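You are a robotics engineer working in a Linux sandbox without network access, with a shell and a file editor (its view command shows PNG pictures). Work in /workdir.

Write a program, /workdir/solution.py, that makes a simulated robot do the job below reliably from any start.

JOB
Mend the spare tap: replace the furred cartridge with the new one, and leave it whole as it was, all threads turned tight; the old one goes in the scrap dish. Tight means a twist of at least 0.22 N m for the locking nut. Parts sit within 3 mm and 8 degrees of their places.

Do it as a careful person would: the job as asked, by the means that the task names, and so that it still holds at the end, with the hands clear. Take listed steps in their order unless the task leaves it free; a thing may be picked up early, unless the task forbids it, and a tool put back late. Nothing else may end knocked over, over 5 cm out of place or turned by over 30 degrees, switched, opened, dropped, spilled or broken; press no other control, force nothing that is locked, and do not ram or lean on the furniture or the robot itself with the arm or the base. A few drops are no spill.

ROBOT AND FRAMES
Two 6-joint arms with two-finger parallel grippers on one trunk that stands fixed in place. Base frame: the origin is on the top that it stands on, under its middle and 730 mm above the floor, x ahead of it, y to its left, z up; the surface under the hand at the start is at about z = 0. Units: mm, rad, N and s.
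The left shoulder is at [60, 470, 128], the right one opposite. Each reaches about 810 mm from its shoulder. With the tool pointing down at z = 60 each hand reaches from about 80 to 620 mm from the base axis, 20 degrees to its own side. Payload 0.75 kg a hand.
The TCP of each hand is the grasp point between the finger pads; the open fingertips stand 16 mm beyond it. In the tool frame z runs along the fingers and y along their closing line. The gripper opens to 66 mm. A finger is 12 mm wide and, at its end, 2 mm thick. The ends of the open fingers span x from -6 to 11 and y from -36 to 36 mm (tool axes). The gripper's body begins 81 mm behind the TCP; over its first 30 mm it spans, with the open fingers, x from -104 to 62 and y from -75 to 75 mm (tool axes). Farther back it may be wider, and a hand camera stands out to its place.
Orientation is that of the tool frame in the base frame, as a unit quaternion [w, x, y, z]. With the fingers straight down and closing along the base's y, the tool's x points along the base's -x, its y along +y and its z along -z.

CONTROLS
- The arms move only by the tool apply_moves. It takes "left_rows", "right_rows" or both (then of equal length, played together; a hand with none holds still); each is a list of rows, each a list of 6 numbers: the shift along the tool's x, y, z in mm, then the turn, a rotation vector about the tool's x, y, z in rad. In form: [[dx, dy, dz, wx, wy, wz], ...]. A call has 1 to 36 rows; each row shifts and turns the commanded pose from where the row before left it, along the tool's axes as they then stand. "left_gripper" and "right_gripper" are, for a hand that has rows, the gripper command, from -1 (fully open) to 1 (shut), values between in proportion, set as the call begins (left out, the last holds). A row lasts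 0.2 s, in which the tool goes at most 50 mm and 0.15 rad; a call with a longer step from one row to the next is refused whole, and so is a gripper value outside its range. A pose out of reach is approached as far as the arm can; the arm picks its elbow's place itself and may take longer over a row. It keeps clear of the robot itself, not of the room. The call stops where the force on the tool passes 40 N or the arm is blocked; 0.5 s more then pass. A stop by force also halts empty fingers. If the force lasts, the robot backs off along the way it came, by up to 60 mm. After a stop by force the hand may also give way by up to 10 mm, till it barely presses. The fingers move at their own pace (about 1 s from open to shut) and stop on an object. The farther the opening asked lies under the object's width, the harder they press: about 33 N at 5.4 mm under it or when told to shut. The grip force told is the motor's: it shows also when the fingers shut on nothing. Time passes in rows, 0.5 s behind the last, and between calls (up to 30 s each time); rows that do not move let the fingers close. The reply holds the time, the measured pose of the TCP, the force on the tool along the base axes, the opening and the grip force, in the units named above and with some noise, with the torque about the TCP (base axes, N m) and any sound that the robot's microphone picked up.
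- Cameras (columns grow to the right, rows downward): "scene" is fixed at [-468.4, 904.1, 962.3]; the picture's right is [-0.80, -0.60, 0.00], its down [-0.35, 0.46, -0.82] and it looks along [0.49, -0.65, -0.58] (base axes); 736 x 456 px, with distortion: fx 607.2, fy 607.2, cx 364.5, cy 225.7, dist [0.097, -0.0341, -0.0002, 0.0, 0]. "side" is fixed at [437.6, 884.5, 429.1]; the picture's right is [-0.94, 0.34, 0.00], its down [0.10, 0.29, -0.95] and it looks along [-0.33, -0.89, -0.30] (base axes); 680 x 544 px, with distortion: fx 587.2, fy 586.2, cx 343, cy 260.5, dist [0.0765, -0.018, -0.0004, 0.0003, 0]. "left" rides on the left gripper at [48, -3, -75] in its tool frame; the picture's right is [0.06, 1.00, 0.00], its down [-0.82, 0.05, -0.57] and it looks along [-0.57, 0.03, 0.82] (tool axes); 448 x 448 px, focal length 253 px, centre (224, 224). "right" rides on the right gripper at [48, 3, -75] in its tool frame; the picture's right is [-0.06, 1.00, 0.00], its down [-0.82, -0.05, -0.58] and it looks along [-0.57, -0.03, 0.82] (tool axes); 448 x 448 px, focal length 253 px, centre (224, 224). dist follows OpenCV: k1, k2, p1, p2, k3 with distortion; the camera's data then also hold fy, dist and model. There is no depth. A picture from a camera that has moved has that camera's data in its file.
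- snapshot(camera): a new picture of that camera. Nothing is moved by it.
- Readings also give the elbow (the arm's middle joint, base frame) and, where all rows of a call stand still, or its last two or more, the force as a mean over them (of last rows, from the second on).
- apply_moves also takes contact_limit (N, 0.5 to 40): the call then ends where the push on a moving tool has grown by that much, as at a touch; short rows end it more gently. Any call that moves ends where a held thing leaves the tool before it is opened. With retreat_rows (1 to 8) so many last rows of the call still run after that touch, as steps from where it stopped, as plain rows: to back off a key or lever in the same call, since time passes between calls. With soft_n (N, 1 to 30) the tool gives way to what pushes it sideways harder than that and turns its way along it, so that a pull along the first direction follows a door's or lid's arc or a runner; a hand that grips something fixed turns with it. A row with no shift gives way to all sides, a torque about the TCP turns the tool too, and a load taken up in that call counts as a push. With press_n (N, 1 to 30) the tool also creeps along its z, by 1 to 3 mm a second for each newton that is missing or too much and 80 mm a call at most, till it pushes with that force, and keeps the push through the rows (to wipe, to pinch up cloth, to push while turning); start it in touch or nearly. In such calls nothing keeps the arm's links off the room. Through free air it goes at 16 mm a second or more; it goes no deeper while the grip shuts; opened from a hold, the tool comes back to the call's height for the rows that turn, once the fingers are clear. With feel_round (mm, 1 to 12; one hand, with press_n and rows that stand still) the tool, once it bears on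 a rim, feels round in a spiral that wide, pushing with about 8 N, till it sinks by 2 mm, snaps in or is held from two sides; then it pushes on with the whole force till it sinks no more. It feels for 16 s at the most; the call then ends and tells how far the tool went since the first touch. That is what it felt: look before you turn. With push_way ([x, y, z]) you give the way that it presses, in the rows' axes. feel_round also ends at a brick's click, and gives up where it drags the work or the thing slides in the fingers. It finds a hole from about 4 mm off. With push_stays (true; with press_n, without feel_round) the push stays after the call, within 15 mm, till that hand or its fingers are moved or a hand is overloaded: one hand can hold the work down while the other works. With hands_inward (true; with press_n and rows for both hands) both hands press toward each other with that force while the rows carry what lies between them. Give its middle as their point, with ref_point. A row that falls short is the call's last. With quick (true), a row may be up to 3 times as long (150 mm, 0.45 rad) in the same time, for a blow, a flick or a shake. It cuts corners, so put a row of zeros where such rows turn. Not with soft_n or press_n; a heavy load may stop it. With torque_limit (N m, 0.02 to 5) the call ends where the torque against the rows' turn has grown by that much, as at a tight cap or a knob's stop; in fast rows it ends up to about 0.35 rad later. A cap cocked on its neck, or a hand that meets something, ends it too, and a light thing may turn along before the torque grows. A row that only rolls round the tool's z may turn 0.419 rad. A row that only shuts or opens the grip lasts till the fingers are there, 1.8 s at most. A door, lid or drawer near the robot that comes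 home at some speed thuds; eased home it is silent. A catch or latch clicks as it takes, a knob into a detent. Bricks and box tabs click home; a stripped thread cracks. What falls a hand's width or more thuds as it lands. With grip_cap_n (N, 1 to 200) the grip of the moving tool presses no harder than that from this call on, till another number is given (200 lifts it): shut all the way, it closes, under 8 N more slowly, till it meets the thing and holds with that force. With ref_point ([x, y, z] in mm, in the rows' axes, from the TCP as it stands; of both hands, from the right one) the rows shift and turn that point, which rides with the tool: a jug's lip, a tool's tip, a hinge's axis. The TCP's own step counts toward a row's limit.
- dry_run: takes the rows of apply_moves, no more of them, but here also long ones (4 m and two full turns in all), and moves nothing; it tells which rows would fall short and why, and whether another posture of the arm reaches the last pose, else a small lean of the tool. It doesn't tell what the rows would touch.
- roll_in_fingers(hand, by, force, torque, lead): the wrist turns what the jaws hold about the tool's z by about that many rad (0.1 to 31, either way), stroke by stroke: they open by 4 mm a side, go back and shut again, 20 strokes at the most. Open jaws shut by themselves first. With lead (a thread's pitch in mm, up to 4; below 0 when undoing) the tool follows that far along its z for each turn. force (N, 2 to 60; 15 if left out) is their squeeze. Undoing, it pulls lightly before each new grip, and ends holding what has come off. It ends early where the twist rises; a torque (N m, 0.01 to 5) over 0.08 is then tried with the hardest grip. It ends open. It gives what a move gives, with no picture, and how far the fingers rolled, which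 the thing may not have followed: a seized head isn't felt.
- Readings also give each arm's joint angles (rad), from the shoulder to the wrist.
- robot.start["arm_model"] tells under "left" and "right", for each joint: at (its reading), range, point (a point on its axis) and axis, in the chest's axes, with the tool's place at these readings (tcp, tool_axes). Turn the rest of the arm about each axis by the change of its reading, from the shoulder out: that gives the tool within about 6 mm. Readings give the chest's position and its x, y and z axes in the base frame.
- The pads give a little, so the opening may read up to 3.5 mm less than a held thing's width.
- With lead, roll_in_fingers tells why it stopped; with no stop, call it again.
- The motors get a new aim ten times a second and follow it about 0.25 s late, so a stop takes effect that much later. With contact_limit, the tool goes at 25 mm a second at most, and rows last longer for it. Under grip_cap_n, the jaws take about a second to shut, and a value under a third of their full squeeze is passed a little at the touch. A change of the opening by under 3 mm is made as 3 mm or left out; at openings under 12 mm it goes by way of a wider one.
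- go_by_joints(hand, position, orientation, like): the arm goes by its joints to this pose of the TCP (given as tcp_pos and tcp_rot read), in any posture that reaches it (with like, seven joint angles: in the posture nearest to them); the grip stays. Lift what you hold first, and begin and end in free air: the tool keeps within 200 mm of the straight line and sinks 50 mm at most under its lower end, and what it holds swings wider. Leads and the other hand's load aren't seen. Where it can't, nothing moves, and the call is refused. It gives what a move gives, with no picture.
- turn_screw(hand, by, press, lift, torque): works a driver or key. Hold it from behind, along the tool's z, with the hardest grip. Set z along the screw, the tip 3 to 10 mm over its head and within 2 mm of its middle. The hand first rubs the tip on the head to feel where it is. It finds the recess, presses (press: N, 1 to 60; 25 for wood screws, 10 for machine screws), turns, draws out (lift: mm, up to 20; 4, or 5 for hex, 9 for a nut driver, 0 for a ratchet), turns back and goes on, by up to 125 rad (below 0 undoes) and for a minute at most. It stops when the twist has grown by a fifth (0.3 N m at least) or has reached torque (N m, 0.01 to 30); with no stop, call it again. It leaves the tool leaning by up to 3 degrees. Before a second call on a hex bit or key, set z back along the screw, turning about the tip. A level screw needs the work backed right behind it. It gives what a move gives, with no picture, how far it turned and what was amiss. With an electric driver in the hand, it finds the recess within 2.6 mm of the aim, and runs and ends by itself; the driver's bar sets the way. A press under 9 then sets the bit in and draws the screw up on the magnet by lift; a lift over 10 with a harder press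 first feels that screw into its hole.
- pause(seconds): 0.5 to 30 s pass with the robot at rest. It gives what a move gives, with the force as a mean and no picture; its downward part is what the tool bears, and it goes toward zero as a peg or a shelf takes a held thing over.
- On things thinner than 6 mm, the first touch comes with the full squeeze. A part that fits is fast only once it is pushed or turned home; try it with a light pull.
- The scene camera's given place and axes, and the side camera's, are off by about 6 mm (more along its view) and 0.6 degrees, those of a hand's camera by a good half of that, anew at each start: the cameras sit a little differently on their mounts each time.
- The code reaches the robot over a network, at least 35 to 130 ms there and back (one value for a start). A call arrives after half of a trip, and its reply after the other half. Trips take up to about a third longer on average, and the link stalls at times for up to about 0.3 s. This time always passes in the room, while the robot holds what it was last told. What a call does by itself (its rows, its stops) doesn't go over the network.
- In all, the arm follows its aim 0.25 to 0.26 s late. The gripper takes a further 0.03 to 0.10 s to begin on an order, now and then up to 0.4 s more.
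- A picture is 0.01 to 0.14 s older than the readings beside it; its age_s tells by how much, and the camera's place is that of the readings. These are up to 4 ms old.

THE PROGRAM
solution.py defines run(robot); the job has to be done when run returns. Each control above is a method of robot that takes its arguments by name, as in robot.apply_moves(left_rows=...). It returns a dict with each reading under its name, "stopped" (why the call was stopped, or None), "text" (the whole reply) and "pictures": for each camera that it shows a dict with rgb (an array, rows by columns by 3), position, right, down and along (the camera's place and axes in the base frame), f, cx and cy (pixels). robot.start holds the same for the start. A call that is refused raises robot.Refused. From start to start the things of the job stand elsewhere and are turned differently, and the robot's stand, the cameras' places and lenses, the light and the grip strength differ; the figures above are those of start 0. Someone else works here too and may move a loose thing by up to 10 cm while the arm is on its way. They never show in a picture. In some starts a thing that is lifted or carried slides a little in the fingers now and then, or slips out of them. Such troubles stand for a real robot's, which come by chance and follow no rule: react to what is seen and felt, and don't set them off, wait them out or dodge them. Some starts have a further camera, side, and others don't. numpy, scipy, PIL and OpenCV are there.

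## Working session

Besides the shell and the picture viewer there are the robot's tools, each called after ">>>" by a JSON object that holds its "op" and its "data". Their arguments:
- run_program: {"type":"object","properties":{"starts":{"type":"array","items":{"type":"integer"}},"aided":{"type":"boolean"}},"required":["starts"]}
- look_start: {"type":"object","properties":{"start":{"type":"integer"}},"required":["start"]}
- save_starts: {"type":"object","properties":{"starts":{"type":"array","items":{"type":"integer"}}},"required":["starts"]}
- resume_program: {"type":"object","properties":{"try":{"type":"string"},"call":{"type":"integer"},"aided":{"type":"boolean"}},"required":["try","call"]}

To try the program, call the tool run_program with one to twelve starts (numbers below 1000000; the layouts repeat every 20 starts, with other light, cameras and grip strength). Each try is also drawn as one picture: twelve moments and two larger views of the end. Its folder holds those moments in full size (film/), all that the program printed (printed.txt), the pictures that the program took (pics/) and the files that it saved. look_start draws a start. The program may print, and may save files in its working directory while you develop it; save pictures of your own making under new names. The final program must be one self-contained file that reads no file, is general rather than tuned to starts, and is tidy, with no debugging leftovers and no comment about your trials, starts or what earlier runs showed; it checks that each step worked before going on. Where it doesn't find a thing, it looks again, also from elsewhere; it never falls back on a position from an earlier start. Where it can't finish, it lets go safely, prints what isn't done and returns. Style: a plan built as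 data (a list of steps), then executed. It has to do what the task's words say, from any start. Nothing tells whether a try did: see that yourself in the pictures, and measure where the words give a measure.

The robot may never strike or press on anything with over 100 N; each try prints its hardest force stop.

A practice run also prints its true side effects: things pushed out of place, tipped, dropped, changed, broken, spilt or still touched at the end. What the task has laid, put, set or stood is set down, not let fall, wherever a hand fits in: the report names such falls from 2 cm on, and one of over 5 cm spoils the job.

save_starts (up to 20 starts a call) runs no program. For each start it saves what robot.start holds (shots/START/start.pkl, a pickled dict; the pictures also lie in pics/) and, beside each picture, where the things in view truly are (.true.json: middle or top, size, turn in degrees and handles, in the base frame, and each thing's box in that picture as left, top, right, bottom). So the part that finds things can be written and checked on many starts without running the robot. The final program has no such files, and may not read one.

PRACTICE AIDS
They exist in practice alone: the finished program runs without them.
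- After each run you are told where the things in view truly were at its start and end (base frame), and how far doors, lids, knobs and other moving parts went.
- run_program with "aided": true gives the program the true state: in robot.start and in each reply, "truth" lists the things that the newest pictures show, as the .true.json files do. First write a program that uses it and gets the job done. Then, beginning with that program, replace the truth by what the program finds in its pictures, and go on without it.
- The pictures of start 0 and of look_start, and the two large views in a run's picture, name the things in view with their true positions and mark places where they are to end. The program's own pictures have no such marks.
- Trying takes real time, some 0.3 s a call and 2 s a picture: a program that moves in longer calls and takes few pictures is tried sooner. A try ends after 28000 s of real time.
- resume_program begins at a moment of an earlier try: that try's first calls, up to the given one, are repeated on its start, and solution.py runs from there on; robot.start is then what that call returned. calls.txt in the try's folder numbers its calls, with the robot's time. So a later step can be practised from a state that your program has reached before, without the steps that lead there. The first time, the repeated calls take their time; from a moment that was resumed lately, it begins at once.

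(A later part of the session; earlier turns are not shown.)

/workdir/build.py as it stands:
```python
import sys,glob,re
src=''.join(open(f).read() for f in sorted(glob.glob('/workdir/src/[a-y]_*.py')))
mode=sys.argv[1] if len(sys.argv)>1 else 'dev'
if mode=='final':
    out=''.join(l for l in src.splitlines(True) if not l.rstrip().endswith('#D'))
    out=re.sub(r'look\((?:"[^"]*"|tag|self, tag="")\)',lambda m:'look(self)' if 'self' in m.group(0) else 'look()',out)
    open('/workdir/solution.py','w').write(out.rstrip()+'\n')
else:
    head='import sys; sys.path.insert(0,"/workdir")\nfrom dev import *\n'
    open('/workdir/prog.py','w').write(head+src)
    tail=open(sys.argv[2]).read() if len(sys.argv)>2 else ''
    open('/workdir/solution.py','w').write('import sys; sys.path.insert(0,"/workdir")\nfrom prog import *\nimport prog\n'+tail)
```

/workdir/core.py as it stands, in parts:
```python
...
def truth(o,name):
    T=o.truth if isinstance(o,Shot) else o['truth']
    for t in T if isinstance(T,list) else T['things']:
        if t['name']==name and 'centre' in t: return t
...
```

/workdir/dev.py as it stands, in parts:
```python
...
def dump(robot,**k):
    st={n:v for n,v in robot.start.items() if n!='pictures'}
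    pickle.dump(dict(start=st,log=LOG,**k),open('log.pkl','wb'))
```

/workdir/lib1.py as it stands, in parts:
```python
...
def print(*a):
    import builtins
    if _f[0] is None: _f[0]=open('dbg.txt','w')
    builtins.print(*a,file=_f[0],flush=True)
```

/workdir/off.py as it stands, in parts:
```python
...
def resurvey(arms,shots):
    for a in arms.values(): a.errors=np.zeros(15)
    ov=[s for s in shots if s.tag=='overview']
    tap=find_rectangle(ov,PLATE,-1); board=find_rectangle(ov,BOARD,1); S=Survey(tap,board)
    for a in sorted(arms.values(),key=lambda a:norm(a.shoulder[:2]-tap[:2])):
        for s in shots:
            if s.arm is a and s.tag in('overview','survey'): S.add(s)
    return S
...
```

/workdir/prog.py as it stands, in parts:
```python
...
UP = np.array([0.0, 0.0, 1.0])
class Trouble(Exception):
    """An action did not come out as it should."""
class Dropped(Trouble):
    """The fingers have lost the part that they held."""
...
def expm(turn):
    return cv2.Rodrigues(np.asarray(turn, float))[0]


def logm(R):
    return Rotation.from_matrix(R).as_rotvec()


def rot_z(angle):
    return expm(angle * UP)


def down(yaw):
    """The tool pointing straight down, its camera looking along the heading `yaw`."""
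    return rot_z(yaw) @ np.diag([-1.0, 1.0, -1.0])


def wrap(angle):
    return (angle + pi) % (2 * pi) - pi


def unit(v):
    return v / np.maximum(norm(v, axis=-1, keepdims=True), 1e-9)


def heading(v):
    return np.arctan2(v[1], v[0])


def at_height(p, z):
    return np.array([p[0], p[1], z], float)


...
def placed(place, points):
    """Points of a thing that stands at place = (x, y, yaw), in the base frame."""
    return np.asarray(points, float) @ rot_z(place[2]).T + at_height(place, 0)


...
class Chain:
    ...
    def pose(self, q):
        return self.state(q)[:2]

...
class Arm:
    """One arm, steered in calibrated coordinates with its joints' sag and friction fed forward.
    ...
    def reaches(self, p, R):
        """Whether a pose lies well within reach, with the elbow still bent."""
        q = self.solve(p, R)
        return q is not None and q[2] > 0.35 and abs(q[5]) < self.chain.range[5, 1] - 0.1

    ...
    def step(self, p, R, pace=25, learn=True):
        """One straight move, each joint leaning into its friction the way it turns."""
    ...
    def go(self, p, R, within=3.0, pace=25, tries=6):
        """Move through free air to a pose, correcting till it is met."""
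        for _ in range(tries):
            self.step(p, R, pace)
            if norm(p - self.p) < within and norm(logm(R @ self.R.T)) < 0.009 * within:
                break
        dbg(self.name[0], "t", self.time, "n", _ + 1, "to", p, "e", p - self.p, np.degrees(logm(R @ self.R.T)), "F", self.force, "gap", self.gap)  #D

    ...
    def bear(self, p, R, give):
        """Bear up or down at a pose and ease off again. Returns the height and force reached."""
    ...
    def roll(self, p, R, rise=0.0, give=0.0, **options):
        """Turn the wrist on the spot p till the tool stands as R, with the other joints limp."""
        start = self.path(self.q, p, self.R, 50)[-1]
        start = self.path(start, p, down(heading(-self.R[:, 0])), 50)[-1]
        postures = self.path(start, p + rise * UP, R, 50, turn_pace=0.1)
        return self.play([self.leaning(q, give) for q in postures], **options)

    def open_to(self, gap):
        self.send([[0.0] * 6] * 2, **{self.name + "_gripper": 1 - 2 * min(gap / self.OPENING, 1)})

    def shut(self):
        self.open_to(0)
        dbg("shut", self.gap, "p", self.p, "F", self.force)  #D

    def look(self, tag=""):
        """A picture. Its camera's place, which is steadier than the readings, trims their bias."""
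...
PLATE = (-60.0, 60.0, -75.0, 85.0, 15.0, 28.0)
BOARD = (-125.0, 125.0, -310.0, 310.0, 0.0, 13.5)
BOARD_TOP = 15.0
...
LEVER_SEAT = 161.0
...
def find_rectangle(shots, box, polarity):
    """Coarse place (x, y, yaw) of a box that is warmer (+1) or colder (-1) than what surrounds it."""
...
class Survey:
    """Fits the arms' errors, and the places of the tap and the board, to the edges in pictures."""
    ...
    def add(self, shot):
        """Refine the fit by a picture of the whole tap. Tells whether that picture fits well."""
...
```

```bash
cd /workdir/src; cat > d_parts.py <<'E'
# ---------------------------------------------------------------- the parts

@dataclass(eq=False)
class Part:
    """A round part. Its frame has its origin in its foot, and is the tap's frame when it is seated.

    seat: its foot's height on the tap; entry: the foot's height where it begins to fit closely;
    hold: the TCP's height over its foot; grips: the tool's yaws on it, the best first (degrees).
    """
    name: str
    radius: float
    height: float
    seat: float
    entry: float
    hold: float
    grips: tuple
    joint: str
    handle: float = 0.0
    where: str = "tap"
    foot: np.ndarray = None
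    R: np.ndarray = None

    @property
    def yaw(self):
        return heading(self.R[:, 0])


ANY_SIDE = (0, 30, -30, 60, -60, 90, -90, 135, -135, 180)
RIB_IN_VIEW = (0, 15, -15, 30, -30, 45, -45)


def make_parts():
    return {"lever": Part("lever", 21.0, 24.0, LEVER_SEAT, 173.0, 19.5, (-90, 90), "push", handle=88.0),
            "dome": Part("dome", 25.5, 42.0, 119.0, 151.0, 33.0, ANY_SIDE, "push"),
            "nut": Part("nut", 22.5, 27.0, 123.0, 149.0, 23.5, ANY_SIDE, "thread"),
            "old cartridge": Part("old cartridge", 15.0, 62.0, 111.0, 131.0, 41.0, RIB_IN_VIEW, "key"),
            "new cartridge": Part("new cartridge", 15.0, 62.0, 111.0, 131.0, 41.0, RIB_IN_VIEW, "key", where="lost")}


E
cat > f_job.py <<'E'
# ---------------------------------------------------------------- the job

# Calibration views: back and to the left of the tap, height, the wrist's roll, its two leans (degrees).
SURVEY_VIEWS = [(30, 0, 270, 0, 15, 0), (0, 0, 230, 75, 0, 0), (0, 0, 230, 160, 0, 0), (40, 30, 240, 100, -15, -15),
                (0, 0, 230, -75, 0, 0), (0, 0, 230, -160, 0, 0), (40, -30, 240, -100, -15, 15)]
DISH_FLOOR, DISH_RIM = 19.0, 37.0
TIGHT_READING = 0.37
STROKE = radians(160)


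def hand_points(gap):
    """Points on the hand's outside, in the tool frame."""
    fingers = [(x * (1 + (16 - z) / 100), side * (gap / 2 + 3 + 0.42 * (16 - z)), z)
               for x in (-7, 11) for side in (-1, 1) for z in (16, 0, -20, -40, -60, -80)]
    body = [(x, y, -81) for x in np.linspace(-104, 62, 7) for y in np.linspace(-75, 75, 7)]
    return np.array(fingers + body + [(x, y, -65) for x in (40, 75) for y in (-22, 22)], float)


def clearance(points, obstacles):
    """Least distance of points from obstacles, each a segment with a radius that stands up to a top."""
    least = np.inf
    for a, b, radius, top in obstacles:
        along, offset = (b - a)[:2], points[:, :2] - a[:2]
        share = np.clip(offset @ along / max(along @ along, 1e-9), 0, 1)
        aside = norm(offset - share[:, None] * along, axis=1) - radius
        least = min(least, np.maximum(aside, points[:, 2] - top).min())
    return least


class Job:
    def __init__(self, robot):
        self.arms = [Arm(robot, name) for name in ("left", "right")]
        self.parts = make_parts()
        self.survey = self.dish = self.active = None

    # -- what stands where

    def on_axis(self, z):
        return at_height(self.survey.tap, z)

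    def seated(self, part):
        """The pose of a part on the tap."""
        return self.on_axis(part.seat), rot_z(self.survey.tap[2])

    def tap_top(self):
        return max([131.0] + [part.seat + part.height for part in self.parts.values() if part.where == "tap"])

    def obstacles(self, but=None, tap=True):
        mast = np.zeros(3)
        found = [(mast, mast, 55, 1000)]
        if tap:
            ends = placed(self.survey.tap, [(0, 0, 0), (0, 115, 0), (-30, -45, 0), (-30, 55, 0), (30, -45, 0), (30, 55, 0)])
            found += [(ends[0], ends[0], 27, self.tap_top()), (ends[0], ends[1], 14, 115),
                      (ends[2], ends[3], 36, PLATE[5]), (ends[4], ends[5], 36, PLATE[5])]
        if self.dish is not None:
            found.append((self.dish, self.dish, 65, DISH_RIM))
        for part in self.parts.values():
            if part is not but and part.where in ("board", "dish"):
                top = part.foot[2] + part.height
                found.append((part.foot, part.foot, part.radius, top))
                found.append((part.foot, part.foot + part.R[:, 1] * part.handle, 12, top))
        return found

    def travel_height(self, a, b, hang):
        """The height at which the TCP may go from a to b with something that hangs so far under it."""
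        near_tap = clearance(self.on_axis(0)[None], [(a, b, 0, 1000)]) < 170
        return (self.tap_top() if near_tap else 115.0) + hang + 9

    def room(self, arm, part, foot, yaw, where):
        """The clearance of the hand that holds a part at `foot`; -inf where it cannot get there."""
        p, R = foot + part.hold * UP, down(yaw)
        above = at_height(p, self.travel_height(p, p, max(part.hold, 16)))
        if not (arm.reaches(p, R) and arm.reaches(above, R)):
            return -np.inf
        return clearance(p + hand_points(self.opening(part)) @ R.T, self.obstacles(part, tap=where != "tap"))

    @staticmethod
    def opening(part):
        return min(2 * part.radius + 24, Arm.OPENING)

    # -- moving about

    def rest(self, arm):
        """Bring a hand up and in front of its own shoulder."""
        side = np.sign(arm.shoulder[1])
        p = at_height(arm.shoulder, 300) + [200, -60 * side, 0]
        if self.survey is not None:
            self.rise(arm, self.travel_height(arm.p, p, 16))
        arm.go(p, down(0), within=25, pace=40)
        self.active = None if self.active is arm else self.active

    def engage(self, arm):
        """Make this the only hand over the board."""
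        if self.active not in (None, arm):
            self.rest(self.active)
        self.active = arm

    def rise(self, arm, z):
        if arm.p[2] < z - 4:
            arm.go(at_height(arm.p, z), arm.R, within=4)

    def travel(self, arm, p, R, within=3.0):
        """Go up, across and down to a pose."""
        self.engage(arm)
        hang = 16 if arm.held is None else max(arm.held.hold, 16)
        if norm((p - arm.p)[:2]) > 12 or norm(logm(R @ arm.R.T)) > 0.3:
            z = self.travel_height(arm.p, p, hang)
            self.rise(arm, z)
            if p[2] < z - 4:
                arm.go(at_height(p, z), R, within=6)
        arm.go(p, R, within)

    def view_of_tap(self, arm, back, left, z, roll, pitch, lean):
        """A calibration pose, drawn back toward the shoulder as far as the arm needs."""
        outward = unit(self.on_axis(0) - at_height(arm.shoulder, 0))
        aside = np.cross(UP, outward)
        R = expm(radians(pitch) * aside + radians(lean) * outward) @ down(heading(outward) + radians(roll))
        for further in range(0, 300, 15):
            p = self.on_axis(z) - (back + further) * outward + left * aside
            if arm.reaches(p, R):
                return p, R
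        raise Trouble("the tap is out of reach")

    # -- the steps

    def measure(self):
        """Find the board and the tap, and calibrate both arms on them."""
        shots, tap, board = {}, None, None
        for x, y, pitch in ((240, 140, 12), (300, 140, 8), (190, 240, 0)):
            for arm in self.arms:
                arm.go(np.array([x, y * np.sign(arm.shoulder[1]), 310]), down(0) @ expm([0, radians(pitch), 0]), 25, 40)
                shots[arm] = arm.look("overview")
            tap, board = find_rectangle(shots.values(), PLATE, -1), find_rectangle(shots.values(), BOARD, 1)
            if tap is not None and board is not None:
                break
        else:
            raise Trouble("the tap is not to be seen")
        self.arms.sort(key=lambda arm: norm(arm.shoulder[:2] - tap[:2]))
        self.survey = Survey(tap, board)
        self.active = self.arms[1]
        for arm in self.arms:
            self.engage(arm)
            self.survey.add(shots[arm])
            good = 0
            for view in SURVEY_VIEWS:
                arm.go(*self.view_of_tap(arm, *view), within=25, pace=40)
                good += self.survey.add(arm.look("survey"))
            if good < len(SURVEY_VIEWS) - 2:
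                raise Trouble("the tap's edges are not clear in the pictures")
        self.find_loose_things()

    def take_off(self, name):
        """Take a part off the tap and set it down on the board."""
        self.bring(self.parts[name], "board")

    def scrap(self, name):
        self.bring(self.parts[name], "dish")

    def fit(self, name):
        self.bring(self.parts[name], "tap")

    def stand_clear(self):
        for arm in self.arms:
            self.rest(arm)

    # -- carrying a part

    def bring(self, part, goal):
        """Bring a part to its goal with one hand, or else by way of the board with both."""
        for _ in range(4):
            if part.where == goal:
                return
            arm, grip, stop, foot, yaw = self.route(part, goal)
            dbg("ROUTE", part.name, part.where, "->", stop, arm.name, np.degrees(grip), foot, np.degrees(yaw))  #D
            self.pick(arm, part, grip)
            self.put(arm, part, stop, foot, yaw)
        if part.where != goal:
            raise Trouble(f"the {part.name} does not get there")

    def route(self, part, goal):
        """The hand, its yaw on the part, and where and how turned it will leave the part."""
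        if part.where == "tap":
            part.foot, part.R = self.seated(part)
        holds = [(min(self.room(arm, part, part.foot, part.yaw + grip, part.where), 8), arm, grip)
                 for arm in self.arms for grip in radians(part.grips)]
        holds = [hold for hold in sorted(holds, key=lambda hold: -hold[0]) if hold[0] > 0]
        for _, arm, grip in holds:
            end = self.spot(part, grip, [arm]) if goal == "board" else self.end_pose(arm, part, grip, goal)
            if end is not None:
                return (arm, grip, goal) + end
        for _, arm, grip in holds[:1]:
            end = self.spot(part, grip, self.arms)
            if end is not None:
                return (arm, grip, "board") + end
        raise Trouble(f"the {part.name} is out of reach")

    def end_pose(self, arm, part, grip, goal):
        if goal == "tap":
            ends = [(self.on_axis(part.seat), self.survey.tap[2])]
        else:
            ends = [(at_height(self.dish, DISH_FLOOR), yaw - grip) for yaw in radians(ANY_SIDE)]
        return next((end for end in ends if self.room(arm, part, end[0], end[1] + grip, goal) > 0), None)

    def spot(self, part, grip, arms):
        """The free place on the board, within reach of these arms, that is nearest to the tap."""
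        yaw, obstacles = self.survey.tap[2], self.obstacles(part)
        spots = placed(self.survey.board, [(x, y, BOARD_TOP) for x in range(-75, 76, 15) for y in range(-260, 261, 10)])
        for foot in sorted(spots, key=lambda foot: norm(foot[:2] - self.survey.tap[:2])):
            body = foot + np.linspace(0, part.handle, 4)[:, None] * rot_z(yaw)[:, 1]
            on_board = np.abs((body - at_height(self.survey.board, 0)) @ rot_z(self.survey.board[2]))[:, 1].max() < 280
            if on_board and clearance(body, [o[:3] + (1000,) for o in obstacles]) > part.radius + 35 \
                    and all(self.room(arm, part, foot, yaw + grip, "board") > 15 for arm in arms):
                return foot, yaw
        return None

    def pick(self, arm, part, grip):
        """Look at a part, grip it, free it and lift it."""
        on_tap = part.where == "tap"
        self.engage(arm)
        arm.open_to(self.opening(part))
        for _ in range(4):
            before = part.foot
            self.travel(arm, part.foot + (part.height + 30) * UP, down(part.yaw + grip), 1.5)
            self.sight(part, arm.look("above " + part.name))
            if norm(part.foot - before) < 12:
                break
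        p, R = part.foot + part.hold * UP, down(part.yaw + grip)
        if part.joint == "thread" and on_tap:
            R = self.stroke_end(arm, p, -1)
        arm.go(part.foot + (part.height + 22) * UP, R, 1.5)
        arm.go(p, R, 0.7, pace=10)
        arm.look("around " + part.name)  #D
        arm.shut()
        self.check_grip(arm, part)
        arm.held, part.where = part, "hand"
        if on_tap and part.joint == "thread":
            self.unscrew(arm, part)
        p, R = arm.p, arm.R
        if on_tap:
            p, R = self.on_axis(p[2]), down(heading(-R[:, 0]))
            arm.go(p + 12 * UP, R, 4, pace=2)
        arm.go(at_height(p, self.travel_height(p, p, max(part.hold, 16))), R, 4, pace=6 if on_tap else 20)
        self.check_grip(arm, part)
        self.grasp = np.array([0, 0, part.hold]), down(grip).T

    @staticmethod
    def check_grip(arm, part):
        if abs(arm.gap - (2 * part.radius - 1.3)) > 3:
            raise Dropped(f"the {part.name} is not between the fingers")

    def holding(self, foot, R):
        """The tool's pose that brings the held part to a pose."""
        offset, turn = self.grasp
        tool = R @ turn.T
        return foot - tool @ offset, tool

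    def put(self, arm, part, goal, foot, yaw):
        """Carry the held part to its goal, look how it sits in the hand, seat it and let go."""
        R = rot_z(yaw)
        if goal == "tap" and part.joint == "thread":
            R = self.stroke_end(arm, self.on_axis(part.seat + part.hold), 1) @ self.grasp[1]
        self.travel(arm, *self.holding(at_height(foot, self.tap_top() + 9 if goal == "tap" else foot[2] + 45), R))
        self.sight_held(arm, part, arm.look("held " + part.name))
        if goal == "tap":
            self.seat(arm, part, R)
        else:
            arm.go(*self.holding(foot + 4 * UP, R), 1.5, pace=12)
            arm.step(*self.holding(foot - UP, R), pace=2, learn=False)
            dbg("down", arm.p + arm.R @ self.grasp[0], arm.force)  #D
        arm.open_to(self.opening(part))
        part.foot, part.R = (self.on_axis(part.seat) if goal == "tap" else foot), R
        arm.held, part.where = None, goal
        arm.go(at_height(arm.p, part.foot[2] + part.height + 30), down(heading(-arm.R[:, 0])), 4, pace=12)
        self.sight(part, arm.look("left " + part.name))

    # -- at the tap

    def seat(self, arm, part, R):
        """Lower the held part onto the tap and make it fast."""
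        def at(z):
            return self.holding(self.on_axis(z), R)

        arm.go(*at(self.tap_top() + 4), 0.8, pace=6)
        arm.go(*at(part.entry + 4), 0.5, pace=5)
        arm.look("entry " + part.name)  #D
        rests = part.seat + (4.5 if part.joint == "thread" else 0)
        for z in np.linspace(part.entry, rests, int((part.entry - rests) / 7) + 2)[1:]:
            arm.step(*at(z), pace=2, learn=False)
            dbg("lower", z, arm.p - at(z)[0], arm.force)  #D
        arm.heard = ""
        for give in (-6, -10, -14, -18, -22) if part.joint == "push" else (-3,):
            short = arm.bear(*at(rests), give)[0] - at(rests)[0][2]
            if short > 3.5:
                raise Trouble(f"the {part.name} does not go on")
            if "snap" in arm.heard:
                break
        dbg("short", short)  #D
        if part.joint == "push" and "snap" not in arm.heard:
            raise Trouble(f"the {part.name} does not snap home")
        if part.joint == "thread":
            self.screw(arm, part)

    @staticmethod
    def stroke_end(arm, p, end):
        """The tool's orientation at the counterclockwise (+1) or clockwise (-1) end of a stroke."""
        return down(heading(p - arm.shoulder) + end * STROKE)

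    def regrip(self, arm, part, p, end):
        """Let go of the nut, turn the wrist back to one end of its stroke and grip again."""
        arm.open_to(Arm.OPENING)
        arm.go(p, self.stroke_end(arm, p, end), 0.8)
        arm.shut()
        self.check_grip(arm, part)

    def unscrew(self, arm, part):
        """Turn the nut, stroke by stroke, till a light pull lifts it."""
        for _ in range(8):
            p = self.on_axis(arm.p[2])
            R = self.stroke_end(arm, p, 1)
            arm.roll(p, R, rise=1.4)
            z = arm.p[2]
            dbg("stroke", arm.p, arm.gap, arm.twist)  #D
            arm.step(self.on_axis(z + 6), R, pace=3, learn=False)
            dbg("pull", arm.p[2] - z, arm.force)  #D
            if arm.p[2] - z > 3.8:
                return
            arm.step(self.on_axis(z), R, learn=False)
            self.regrip(arm, part, p + 1.3 * UP, -1)
        raise Trouble("the nut does not come off")

    def screw(self, arm, part):
        """Turn the nut down, stroke by stroke, and then in small steps till it is tight."""
        for stroke in range(7):
            p = self.on_axis(arm.p[2])
            stopped = arm.roll(p - 0.5 * UP, self.stroke_end(arm, p, -1), rise=-1.4, give=-1.0 * (stroke == 0), torque_limit=0.15)
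            dbg("stroke", arm.p, arm.gap, arm.twist, stopped)  #D
            if stopped:
                break
            self.regrip(arm, part, p - 1.3 * UP, 1)
        else:
            raise Trouble("the nut does not get tight")
        p, yaw = self.on_axis(arm.p[2]), heading(-arm.R[:, 0])
        if wrap(yaw - heading(p - arm.shoulder)) < radians(30) - STROKE:
            self.regrip(arm, part, p, 0)
            yaw = heading(-arm.R[:, 0])
        for turn in radians(np.arange(3, 22, 2)):
            arm.roll(p, down(yaw - turn))
            dbg("tighten", np.degrees(turn), arm.twist, arm.p, arm.gap)  #D
            if arm.twist > TIGHT_READING:
                return
        raise Trouble("the nut does not get tight")

E
cat > g_stub.py <<'E'
    # -- stubs
    NAMES = {"lever": "tap lever", "dome": "dome cover", "nut": "locking nut", "old cartridge": "furred cartridge", "new cartridge": "new cartridge"}

    def from_truth(self, t, part=None):
        if not hasattr(self, "t0"): self.t0 = np.array(LAST["dome cover"]["centre"]) * [1, 1, 0]; self.tap0 = self.survey.tap.copy()
        R = rot_z(radians(t["yaw"] + 90)); c = np.array(t["centre"], float); c[2] = t["foot_top_z"][0]
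        if part is not None and part.handle: c -= R[:, 1] * 33.5
        if part is not None and part.joint == "key": c += R[:, 0] * 0.8
        return placed(self.tap0, c - self.t0), rot_z(self.tap0[2]) @ R

    def find_loose_things(self):
        part = self.parts["new cartridge"]
        part.foot, part.R = self.from_truth(LAST["new cartridge"], part); part.where = "board"
        self.dish = self.from_truth(LAST["scrap dish"])[0]

    def sight(self, part, shot):
        t = shot.truth.get(self.NAMES[part.name], LAST[self.NAMES[part.name]])
        foot, R = self.from_truth(t, part)
        dbg("SIGHT", shot.index, shot.tag, foot - part.foot, np.degrees(wrap(heading(R[:, 0]) - part.yaw)).round(1), "tilt", t["tilt"])
        if t["tilt"] > 10: raise SystemError("tipped")
        if part.where != "tap":
            part.foot = foot
            if part.joint == "key" or part.handle: part.R = R
        self.dish = self.from_truth(LAST["scrap dish"])[0]

    def sight_held(self, arm, part, shot):
        t = shot.truth[self.NAMES[part.name]]
        foot, R = self.from_truth(t, part)
        offset = arm.R.T @ (foot - arm.p); turn = np.degrees(wrap(heading(R[:, 0]) - heading((arm.R @ self.grasp[1])[:, 0])))
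        dbg("HELD", shot.index, shot.tag, offset - self.grasp[0], turn.round(1), "tilt", t["tilt"], arm.gap)
        d = offset - self.grasp[0]; d[np.abs(d) < 1.5] = 0
        self.grasp = self.grasp[0] + d, (arm.R.T @ rot_z(radians(turn)) @ arm.R @ self.grasp[1] if part.joint == "key" or part.handle else self.grasp[1])


E
cat > h_plan.py <<'E'
# ---------------------------------------------------------------- the plan

PLAN = [("find the tap and calibrate the arms", Job.measure, ()),
        ("take the lever off", Job.take_off, ("lever",)),
        ("take the dome off", Job.take_off, ("dome",)),
        ("unscrew the locking nut", Job.take_off, ("nut",)),
        ("put the old cartridge in the scrap dish", Job.scrap, ("old cartridge",)),
        ("fit the new cartridge", Job.fit, ("new cartridge",)),
        ("screw the locking nut on tight", Job.fit, ("nut",)),
        ("press the dome on", Job.fit, ("dome",)),
        ("press the lever on", Job.fit, ("lever",)),
        ("take the hands away", Job.stand_clear, ())]
E
cd ..; cat > t_full.py <<'E'
import traceback,time
def run(robot):
    job=Job(robot); t0=time.time()
    try:
        for text,action,args in PLAN:
            dbg('=====',text,robot._n-1,round(time.time()-t0)); action(job,*args)
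    except Exception as e:
        dbg(traceback.format_exc()); print('FAILED',text,repr(e))
        for i in range(2): job.active.look('fail')
        dbg(LAST)
    finally: dump(robot,tap=job.survey and job.survey.tap,board=job.survey and job.survey.board)
E
python3 build.py dev t_full.py; python3 -c "import prog"
```

```text
(no output)
```

>>> {"op": "run_program", "data": {"starts": [2], "aided": true}}

```text
start 2: the program ran to its end; ended at 412 s after 166 calls; force stops 0; side effects: none; picture: runs/017_start2/film.png
truly, at the start (base frame, mm): new cartridge middle [121.0, -97.0, 46.0], turned 93.0 degrees; dome cover middle [145.0, 45.0, 140.0], turned -90.0 degrees; tap lever middle [145.0, 79.0, 173.0], turned -90.0 degrees; scrap dish top [145.0, -175.0, 19.0], turned -90.0 degrees; tap body middle [145.0, 71.0, 73.0], turned -90.0 degrees; tap board middle [195.0, 55.0, 8.0], turned -90.0 degrees; scrap dish middle [145.0, -175.0, 26.0], turned -90.0 degrees; spare tap leaflet middle [439.0, 322.0, 133.0], turned -89.0 degrees
truly, at the end (base frame, mm): new cartridge middle [121.0, -97.0, 46.0], turned 93.0 degrees; locking nut middle [145.0, 45.0, 141.0], turned -11.0 degrees; dome cover middle [240.0, 205.0, 36.0], turned -90.0 degrees; tap lever middle [271.0, 79.0, 27.0], turned -90.0 degrees; furred cartridge middle [143.0, 45.0, 142.0], turned -88.0 degrees; scrap dish top [145.0, -175.0, 19.0], turned -90.0 degrees; tap body middle [145.0, 71.0, 73.0], turned -90.0 degrees; tap board middle [195.0, 55.0, 8.0], turned -90.0 degrees; scrap dish middle [145.0, -175.0, 26.0], turned -90.0 degrees; spare tap leaflet middle [439.0, 322.0, 133.0], turned -89.0 degrees
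FAILED unscrew the locking nut Dropped('the part slipped out of the fingers')
```

```bash
cd /workdir; cat > e.sh <<'E'
#!/bin/bash
for d in runs/$1*; do echo "## $d"; grep -Ev "${2:-^[lr] t|^survey|^rect}" $d/dbg.txt | cut -c1-${3:-170}; done
E
chmod +x e.sh; ./e.sh 017
```

```text
## runs/017_start2
===== find the tap and calibrate the arms 0 0
===== take the lever off 34 87
ROUTE lever tap -> board left -90.0 [264.5  42.2  15. ] -0.6860471904639855
SIGHT 16 above lever [0.  0.5 0. ] 0.0 tilt 0
shut 40.1 p [138.3  43.4 180.9] F [ 0.9 -5.7  0.6]
   heard pop 102.0
HELD 18 held lever [ 0.7 -0.1  1.6] -0.3 tilt 0 40.1
down [265.   41.8  14.6] [ 0.7 -1.1  0.6]
SIGHT 19 left lever [0.5 0.4 0. ] 0.0 tilt 0
===== take the dome off 55 131
ROUTE dome tap -> board left 0.0 [236.3 202.5  15. ] -0.6860471904639855
SIGHT 20 above dome [0. 0. 0.] 0.0 tilt 0
shut 49.7 p [138.5  43.6 152.5] F [  1.8 -11.5   4. ]
   heard pop 134.8
HELD 22 held dome [-0.6  0.3  0.5] -0.4 tilt 1 49.7
down [236.1 202.3  15.5] [0.2 0.1 0.4]
SIGHT 23 left dome [-0.5 -0.1  0. ] 0.0 tilt 0
===== unscrew the locking nut 75 178
ROUTE nut tap -> board left 0.0 [147.  263.6  15. ] -0.6860471904639855
SIGHT 24 above nut [0. 0. 0.] 0.0 tilt 0
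shut 44.4 p [138.6  43.5 146.8] F [ 0.6 -0.5 -0.5]
stroke [138.3  43.5 148.2] 44.4 -0.05
pull 1.0748115387384019 [ -0.5   1.1 -12. ]
shut 43.9 p [138.3  43.8 148.7] F [-1.   0.9 -0.5]
stroke [138.6  43.9 149.6] 43.9 -0.07
pull 0.8493207206936972 [  0.2   3.2 -13. ]
shut 43.9 p [138.4  43.7 149.7] F [ 0.2 -6.4  2.3]
stroke [138.6  43.7 151.1] 43.7 -0.07
pull 0.2885131272620356 [  0.4   0.7 -10.5]
shut 44.4 p [138.4  43.7 150.4] F [ 0.1 -2.3 -0.5]
stroke [138.3  43.9 150.8] 44.4 -0.04
pull 3.4614363072656147 [-1. -2. -2.]
shut 44.4 p [138.9  43.6 152.1] F [-0.5  1.2  0.1]
stroke [138.5  43.4 152.3] 44.4 -0.03
pull 3.563288930356464 [ 0.6 -2.2 -0.9]
shut 44.4 p [138.7  42.9 153.7] F [  1.8 -11.2   6.7]
stroke [138.2  43.4 154. ] 44.4 -0.03
pull 3.3025884580715115 [-2.   5.9 -5.3]
shut 43.7 p [138.3  44.  152.4] F [ 0.7 -2.9  0.1]
stroke [138.4  43.4 152.6] 43.7 -0.03
pull 4.302664374864946 [ 1.4 -7.7  1.6]
STOP stopped in row 10 (left hand): the held thing left the tool; the commanded pose is now the measured one 411.4
Traceback (most recent call last):
  File "solution.py", line 9, in run
    dbg('=====',text,robot._n-1,round(time.time()-t0)); action(job,*args)
                                                        ~~~~~~^^^^^^^^^^^
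  File "/workdir/prog.py", line 765, in take_off
    self.bring(self.parts[name], "board")
    ~~~~~~~~~~^^^^^^^^^^^^^^^^^^^^^^^^^^^
  File "/workdir/prog.py", line 786, in bring
    self.pick(arm, part, grip)
    ~~~~~~~~~^^^^^^^^^^^^^^^^^
  File "/workdir/prog.py", line 853, in pick
    arm.go(at_height(p, self.travel_height(p, p, max(part.hold, 16))), R, 4, pace=6 if on_tap else 20)
    ~~~~~~^^^^^^^^^^^^^^^^^^^^^^^^^^^^^^^^^^^^^^^^^^^^^^^^^^^^^^^^^^^^^^^^^^^^^^^^^^^^^^^^^^^^^^^^^^^^
  File "/workdir/prog.py", line 314, in go
    self.step(p, R, pace)
    ~~~~~~~~~^^^^^^^^^^^^
  File "/workdir/prog.py", line 301, in step
    self.play(aims + aims[-1:] * 2 + [postures[-1] + self.lag[:, 0]])
    ~~~~~~~~~^^^^^^^^^^^^^^^^^^^^^^^^^^^^^^^^^^^^^^^^^^^^^^^^^^^^^^^^
  File "/workdir/prog.py", line 271, in play
    if self.send(rows[first:first + 36], **options):
       ~~~~~~~~~^^^^^^^^^^^^^^^^^^^^^^^^^^^^^^^^^^^
  File "/workdir/prog.py", line 255, in send
    raise Dropped("the part slipped out of the fingers")
prog.Dropped: the part slipped out of the fingers

{'new cartridge': {'name': 'new cartridge', 'centre': [121.0, -97.0, 46.0], 'size': [30.0, 33.0, 62.0], 'yaw': 93.0, 'tilt': 0, 'foot_top_z': [15.0, 77.0]}, 'dome cover':
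```

```bash
cd /workdir; grep -E '^[lr] t' runs/017_start2/dbg.txt | tail -42 | cut -c1-140; tail -6 runs/017_start2/calls.txt; cat runs/017_start2/printed.txt | head; ls runs/017_start2
```

```text
l t 39.3 n 1 to [102.1  77.8 240. ] e [ 0.5 -0.9 -0.9] [ 0.3  0.  -0.1] F [-0.1  0.7 -2.3] gap 66.0
l t 47.1 n 1 to [260. 410. 300.] e [-0.4  0.   0.7] [ 1.2 -0.4  0.1] F [-1.7 -1.5 -5.9] gap 66.0
r t 51.6 n 1 to [123.  -60.2 270. ] e [ 4.5 -3.2  6.6] [ 1.2  0.8 -0. ] F [ 2.2 14.7  8.5] gap 66.0
r t 56.0 n 1 to [139.   43.6 230. ] e [ 1.3 -0.7  3.8] [ 0.4  0.1 -0.1] F [ 3.3 15.8  6.8] gap 66.0
r t 60.3 n 1 to [136.7  28.8 230. ] e [ 0.3 -0.7 -2.5] [-0.2  0.2 -0.1] F [-1.8 -7.6 -5.8] gap 66.0
r t 64.1 n 1 to [103.2   8.6 240. ] e [-0.4  2.2  1.1] [0.4 0.2 0.1] F [ 0.9  0.  -0.1] gap 66.0
r t 71.4 n 1 to [139.   43.6 230. ] e [ 0.1 -2.1 -0.8] [-0.5  0.  -0.5] F [-0.4  0.1 -1.6] gap 66.0
r t 75.8 n 1 to [139.   43.6 230. ] e [-1.1  1.5 -5.2] [-0.6  0.3  0. ] F [ -2.5 -16.7  -8.7] gap 66.0
r t 79.8 n 1 to [162.5  -0.5 240. ] e [-0.3 -0.1  5.9] [ 0.4 -0.2  0.6] F [ 0.2  5.7 -0.4] gap 66.0
r t 84.3 n 1 to [ 260. -410.  300.] e [ 3.2  1.2 -4.5] [-1.4  0.9  0.1] F [ 1.7 -1.4 -0.7] gap 66.0
l t 91.3 n 2 to [139.   43.6 215. ] e [ 0.  -0.5  0.4] [-0.1  0.4  0.1] F [-0.1 -2.5 -0.3] gap 66.0
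l t 94.0 n 2 to [139.   43.6 207. ] e [-0.3 -0.8 -0.1] [-0.2  0.1 -0. ] F [-1.5  8.2 -5.5] gap 66.0
l t 97.5 n 2 to [139.   43.6 180.5] e [-0.5  0.2 -0.3] [ 0.1  0.2 -0. ] F [ 1.6 -9.8  3.3] gap 66.0
l t 102.0 n 1 to [139.   43.6 192.9] e [ 0.5  0.4 -0.5] [ 0.1 -0.1 -0. ] F [ 0.6 -2.9  0.8] gap 40.1
l t 103.6 n 1 to [139.   43.6 201.5] e [0.6 0.  1.3] [-0.1 -0.1  0. ] F [ 0.3 -2.7 -1.7] gap 40.1
l t 106.4 n 1 to [264.5  42.2 201.5] e [ 1.  -0.   0.2] [-0.1 -0.5  0.3] F [-5.4 11.4 -9.4] gap 40.1
l t 108.9 n 1 to [264.5  42.2  79.5] e [ 0.3  0.1 -1.6] [ 0.3 -0.3 -0.3] F [-1.6  3.2 -3. ] gap 40.1
l t 111.3 n 1 to [264.5  42.2  40.1] e [-0.4  0.1  0.1] [ 0.1  0.  -0.2] F [ 0.   0.4 -1.8] gap 40.1
l t 116.6 n 1 to [265.   41.7  69. ] e [0.3 0.2 3.1] [-0.2 -0.2  0.1] F [ 0.5 -1.2 -2.8] gap 66.0
l t 120.5 n 1 to [264.7  41.4 198. ] e [-0.7 -0.5 -0.1] [ 0. -0.  0.] F [-0.3  3.1 -1.7] gap 66.0
l t 125.1 n 1 to [139.   43.6 198. ] e [-0.2  0.7 -1.3] [ 0.3  0.2 -0.1] F [ 0.9 -5.7  0.6] gap 66.0
l t 126.8 n 1 to [139.   43.6 191. ] e [ 0.3 -0.3 -0.4] [-0.1  0.1 -0.1] F [ 0.4 -7.4  3.6] gap 66.0
l t 128.6 n 1 to [139.   43.6 183. ] e [-0.  -0.8  0.6] [-0.2  0.1  0.1] F [-0.4  1.7 -1.4] gap 66.0
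l t 130.6 n 1 to [139.   43.6 152. ] e [ 0.3 -0.  -0.5] [ 0.   0.  -0.1] F [ 0.9 -9.5  2.8] gap 66.0
l t 134.8 n 1 to [139.   43.6 164.5] e [0.4 0.2 1. ] [ 0.  -0.1  0. ] F [ 1.  -6.5  0.3] gap 49.7
l t 137.8 n 1 to [139.   43.6 215. ] e [ 0.3 -1.1  2. ] [-0.1 -0.   0.1] F [ 0.5 -3.8  0.4] gap 49.7
l t 141.0 n 1 to [236.3 202.5 215. ] e [ 0.7  0.5 -3.8] [1.2 0.1 0.2] F [ 0.2 -1.9  0.4] gap 49.7
l t 143.7 n 1 to [236.3 202.5  93. ] e [1.7 1.4 1.5] [-0.2 -0.6 -0.4] F [ 3.4 -4.2 -0.9] gap 49.7
l t 147.7 n 2 to [236.3 202.5  52. ] e [-0.   0.1 -1.2] [ 0.2  0.2 -0. ] F [ 0.  -1.1 -0.6] gap 49.7
l t 153.1 n 1 to [235.8 202.2  87. ] e [ 0.9 -1.2 -1.1] [0.2 0.1 0.2] F [-0.5  2.3 -1.8] gap 65.5
l t 156.9 n 1 to [235.2 203.5 198. ] e [0.8 0.  0.4] [ 0.1 -0.1 -0.1] F [ 0.6 -2.  -0.5] gap 65.5
l t 160.1 n 1 to [139.   43.6 198. ] e [-0.5 -0.5  3.8] [-0.7  0.1  0.2] F [-0.5  7.9 -5.8] gap 65.5
l t 161.8 n 1 to [139.   43.6 180. ] e [-0.4  1.2  0.7] [ 0.   0.3 -0.5] F [ 1.2 -7.3  3. ] gap 65.5
l t 172.5 n 2 to [139.   43.6 172. ] e [-0.2  0.7  0.6] [-0.1  0.  -0.2] F [-0.5  0.6 -1.7] gap 65.5
l t 180.1 n 5 to [139.   43.6 146.5] e [-0.1 -0.  -0.3] [0.2 0.1 0. ] F [  1.2 -10.2   2.9] gap 65.5
l t 212.0 n 2 to [139.   43.6 148.1] e [ 0.4 -0.3 -0.4] [-0.1  0.1 -0.1] F [-0.6  1.3 -1. ] gap 66.0
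l t 245.3 n 3 to [139.   43.6 150. ] e [ 0.7 -0.   0.2] [ 0.1 -0.1 -0. ] F [ 1.2 -4.8  1.5] gap 66.0
l t 282.3 n 6 to [139.   43.6 151. ] e [0.7 0.1 0.8] [0.1 0.  0. ] F [ 0.9 -8.2  0.5] gap 65.8
l t 316.5 n 4 to [139.   43.6 151.7] e [-0.3 -0.2 -0.3] [-0.   0.2  0.1] F [-0.9  0.7 -0.2] gap 66.0
l t 353.9 n 6 to [139.   43.6 153.4] e [ 0.2  0.6 -1.4] [ 0.1 -0.1  0. ] F [ 1.1 -5.6  1.9] gap 66.0
l t 390.8 n 6 to [139.   43.6 155. ] e [ 0.6 -1.3  2.7] [-0.3 -0.1  0.1] F [-1.   3.  -2.3] gap 66.0
l t 408.7 n 1 to [139.   43.6 168.9] e [ 0.8 -0.1  3.8] [-0.1 -0.   0.1] F [ 0.  -4.  -0.3] gap 43.7
161 404.4 s apply_moves
162 406.1 s apply_moves
163 408.7 s apply_moves
164 411.4 s apply_moves
165 411.5 s snapshot
166 411.5 s snapshot
FAILED unscrew the locking nut Dropped('the part slipped out of the fingers')
calls.txt
dbg.txt
film
film.png
log.pkl
pics
printed.txt
solution.py
```

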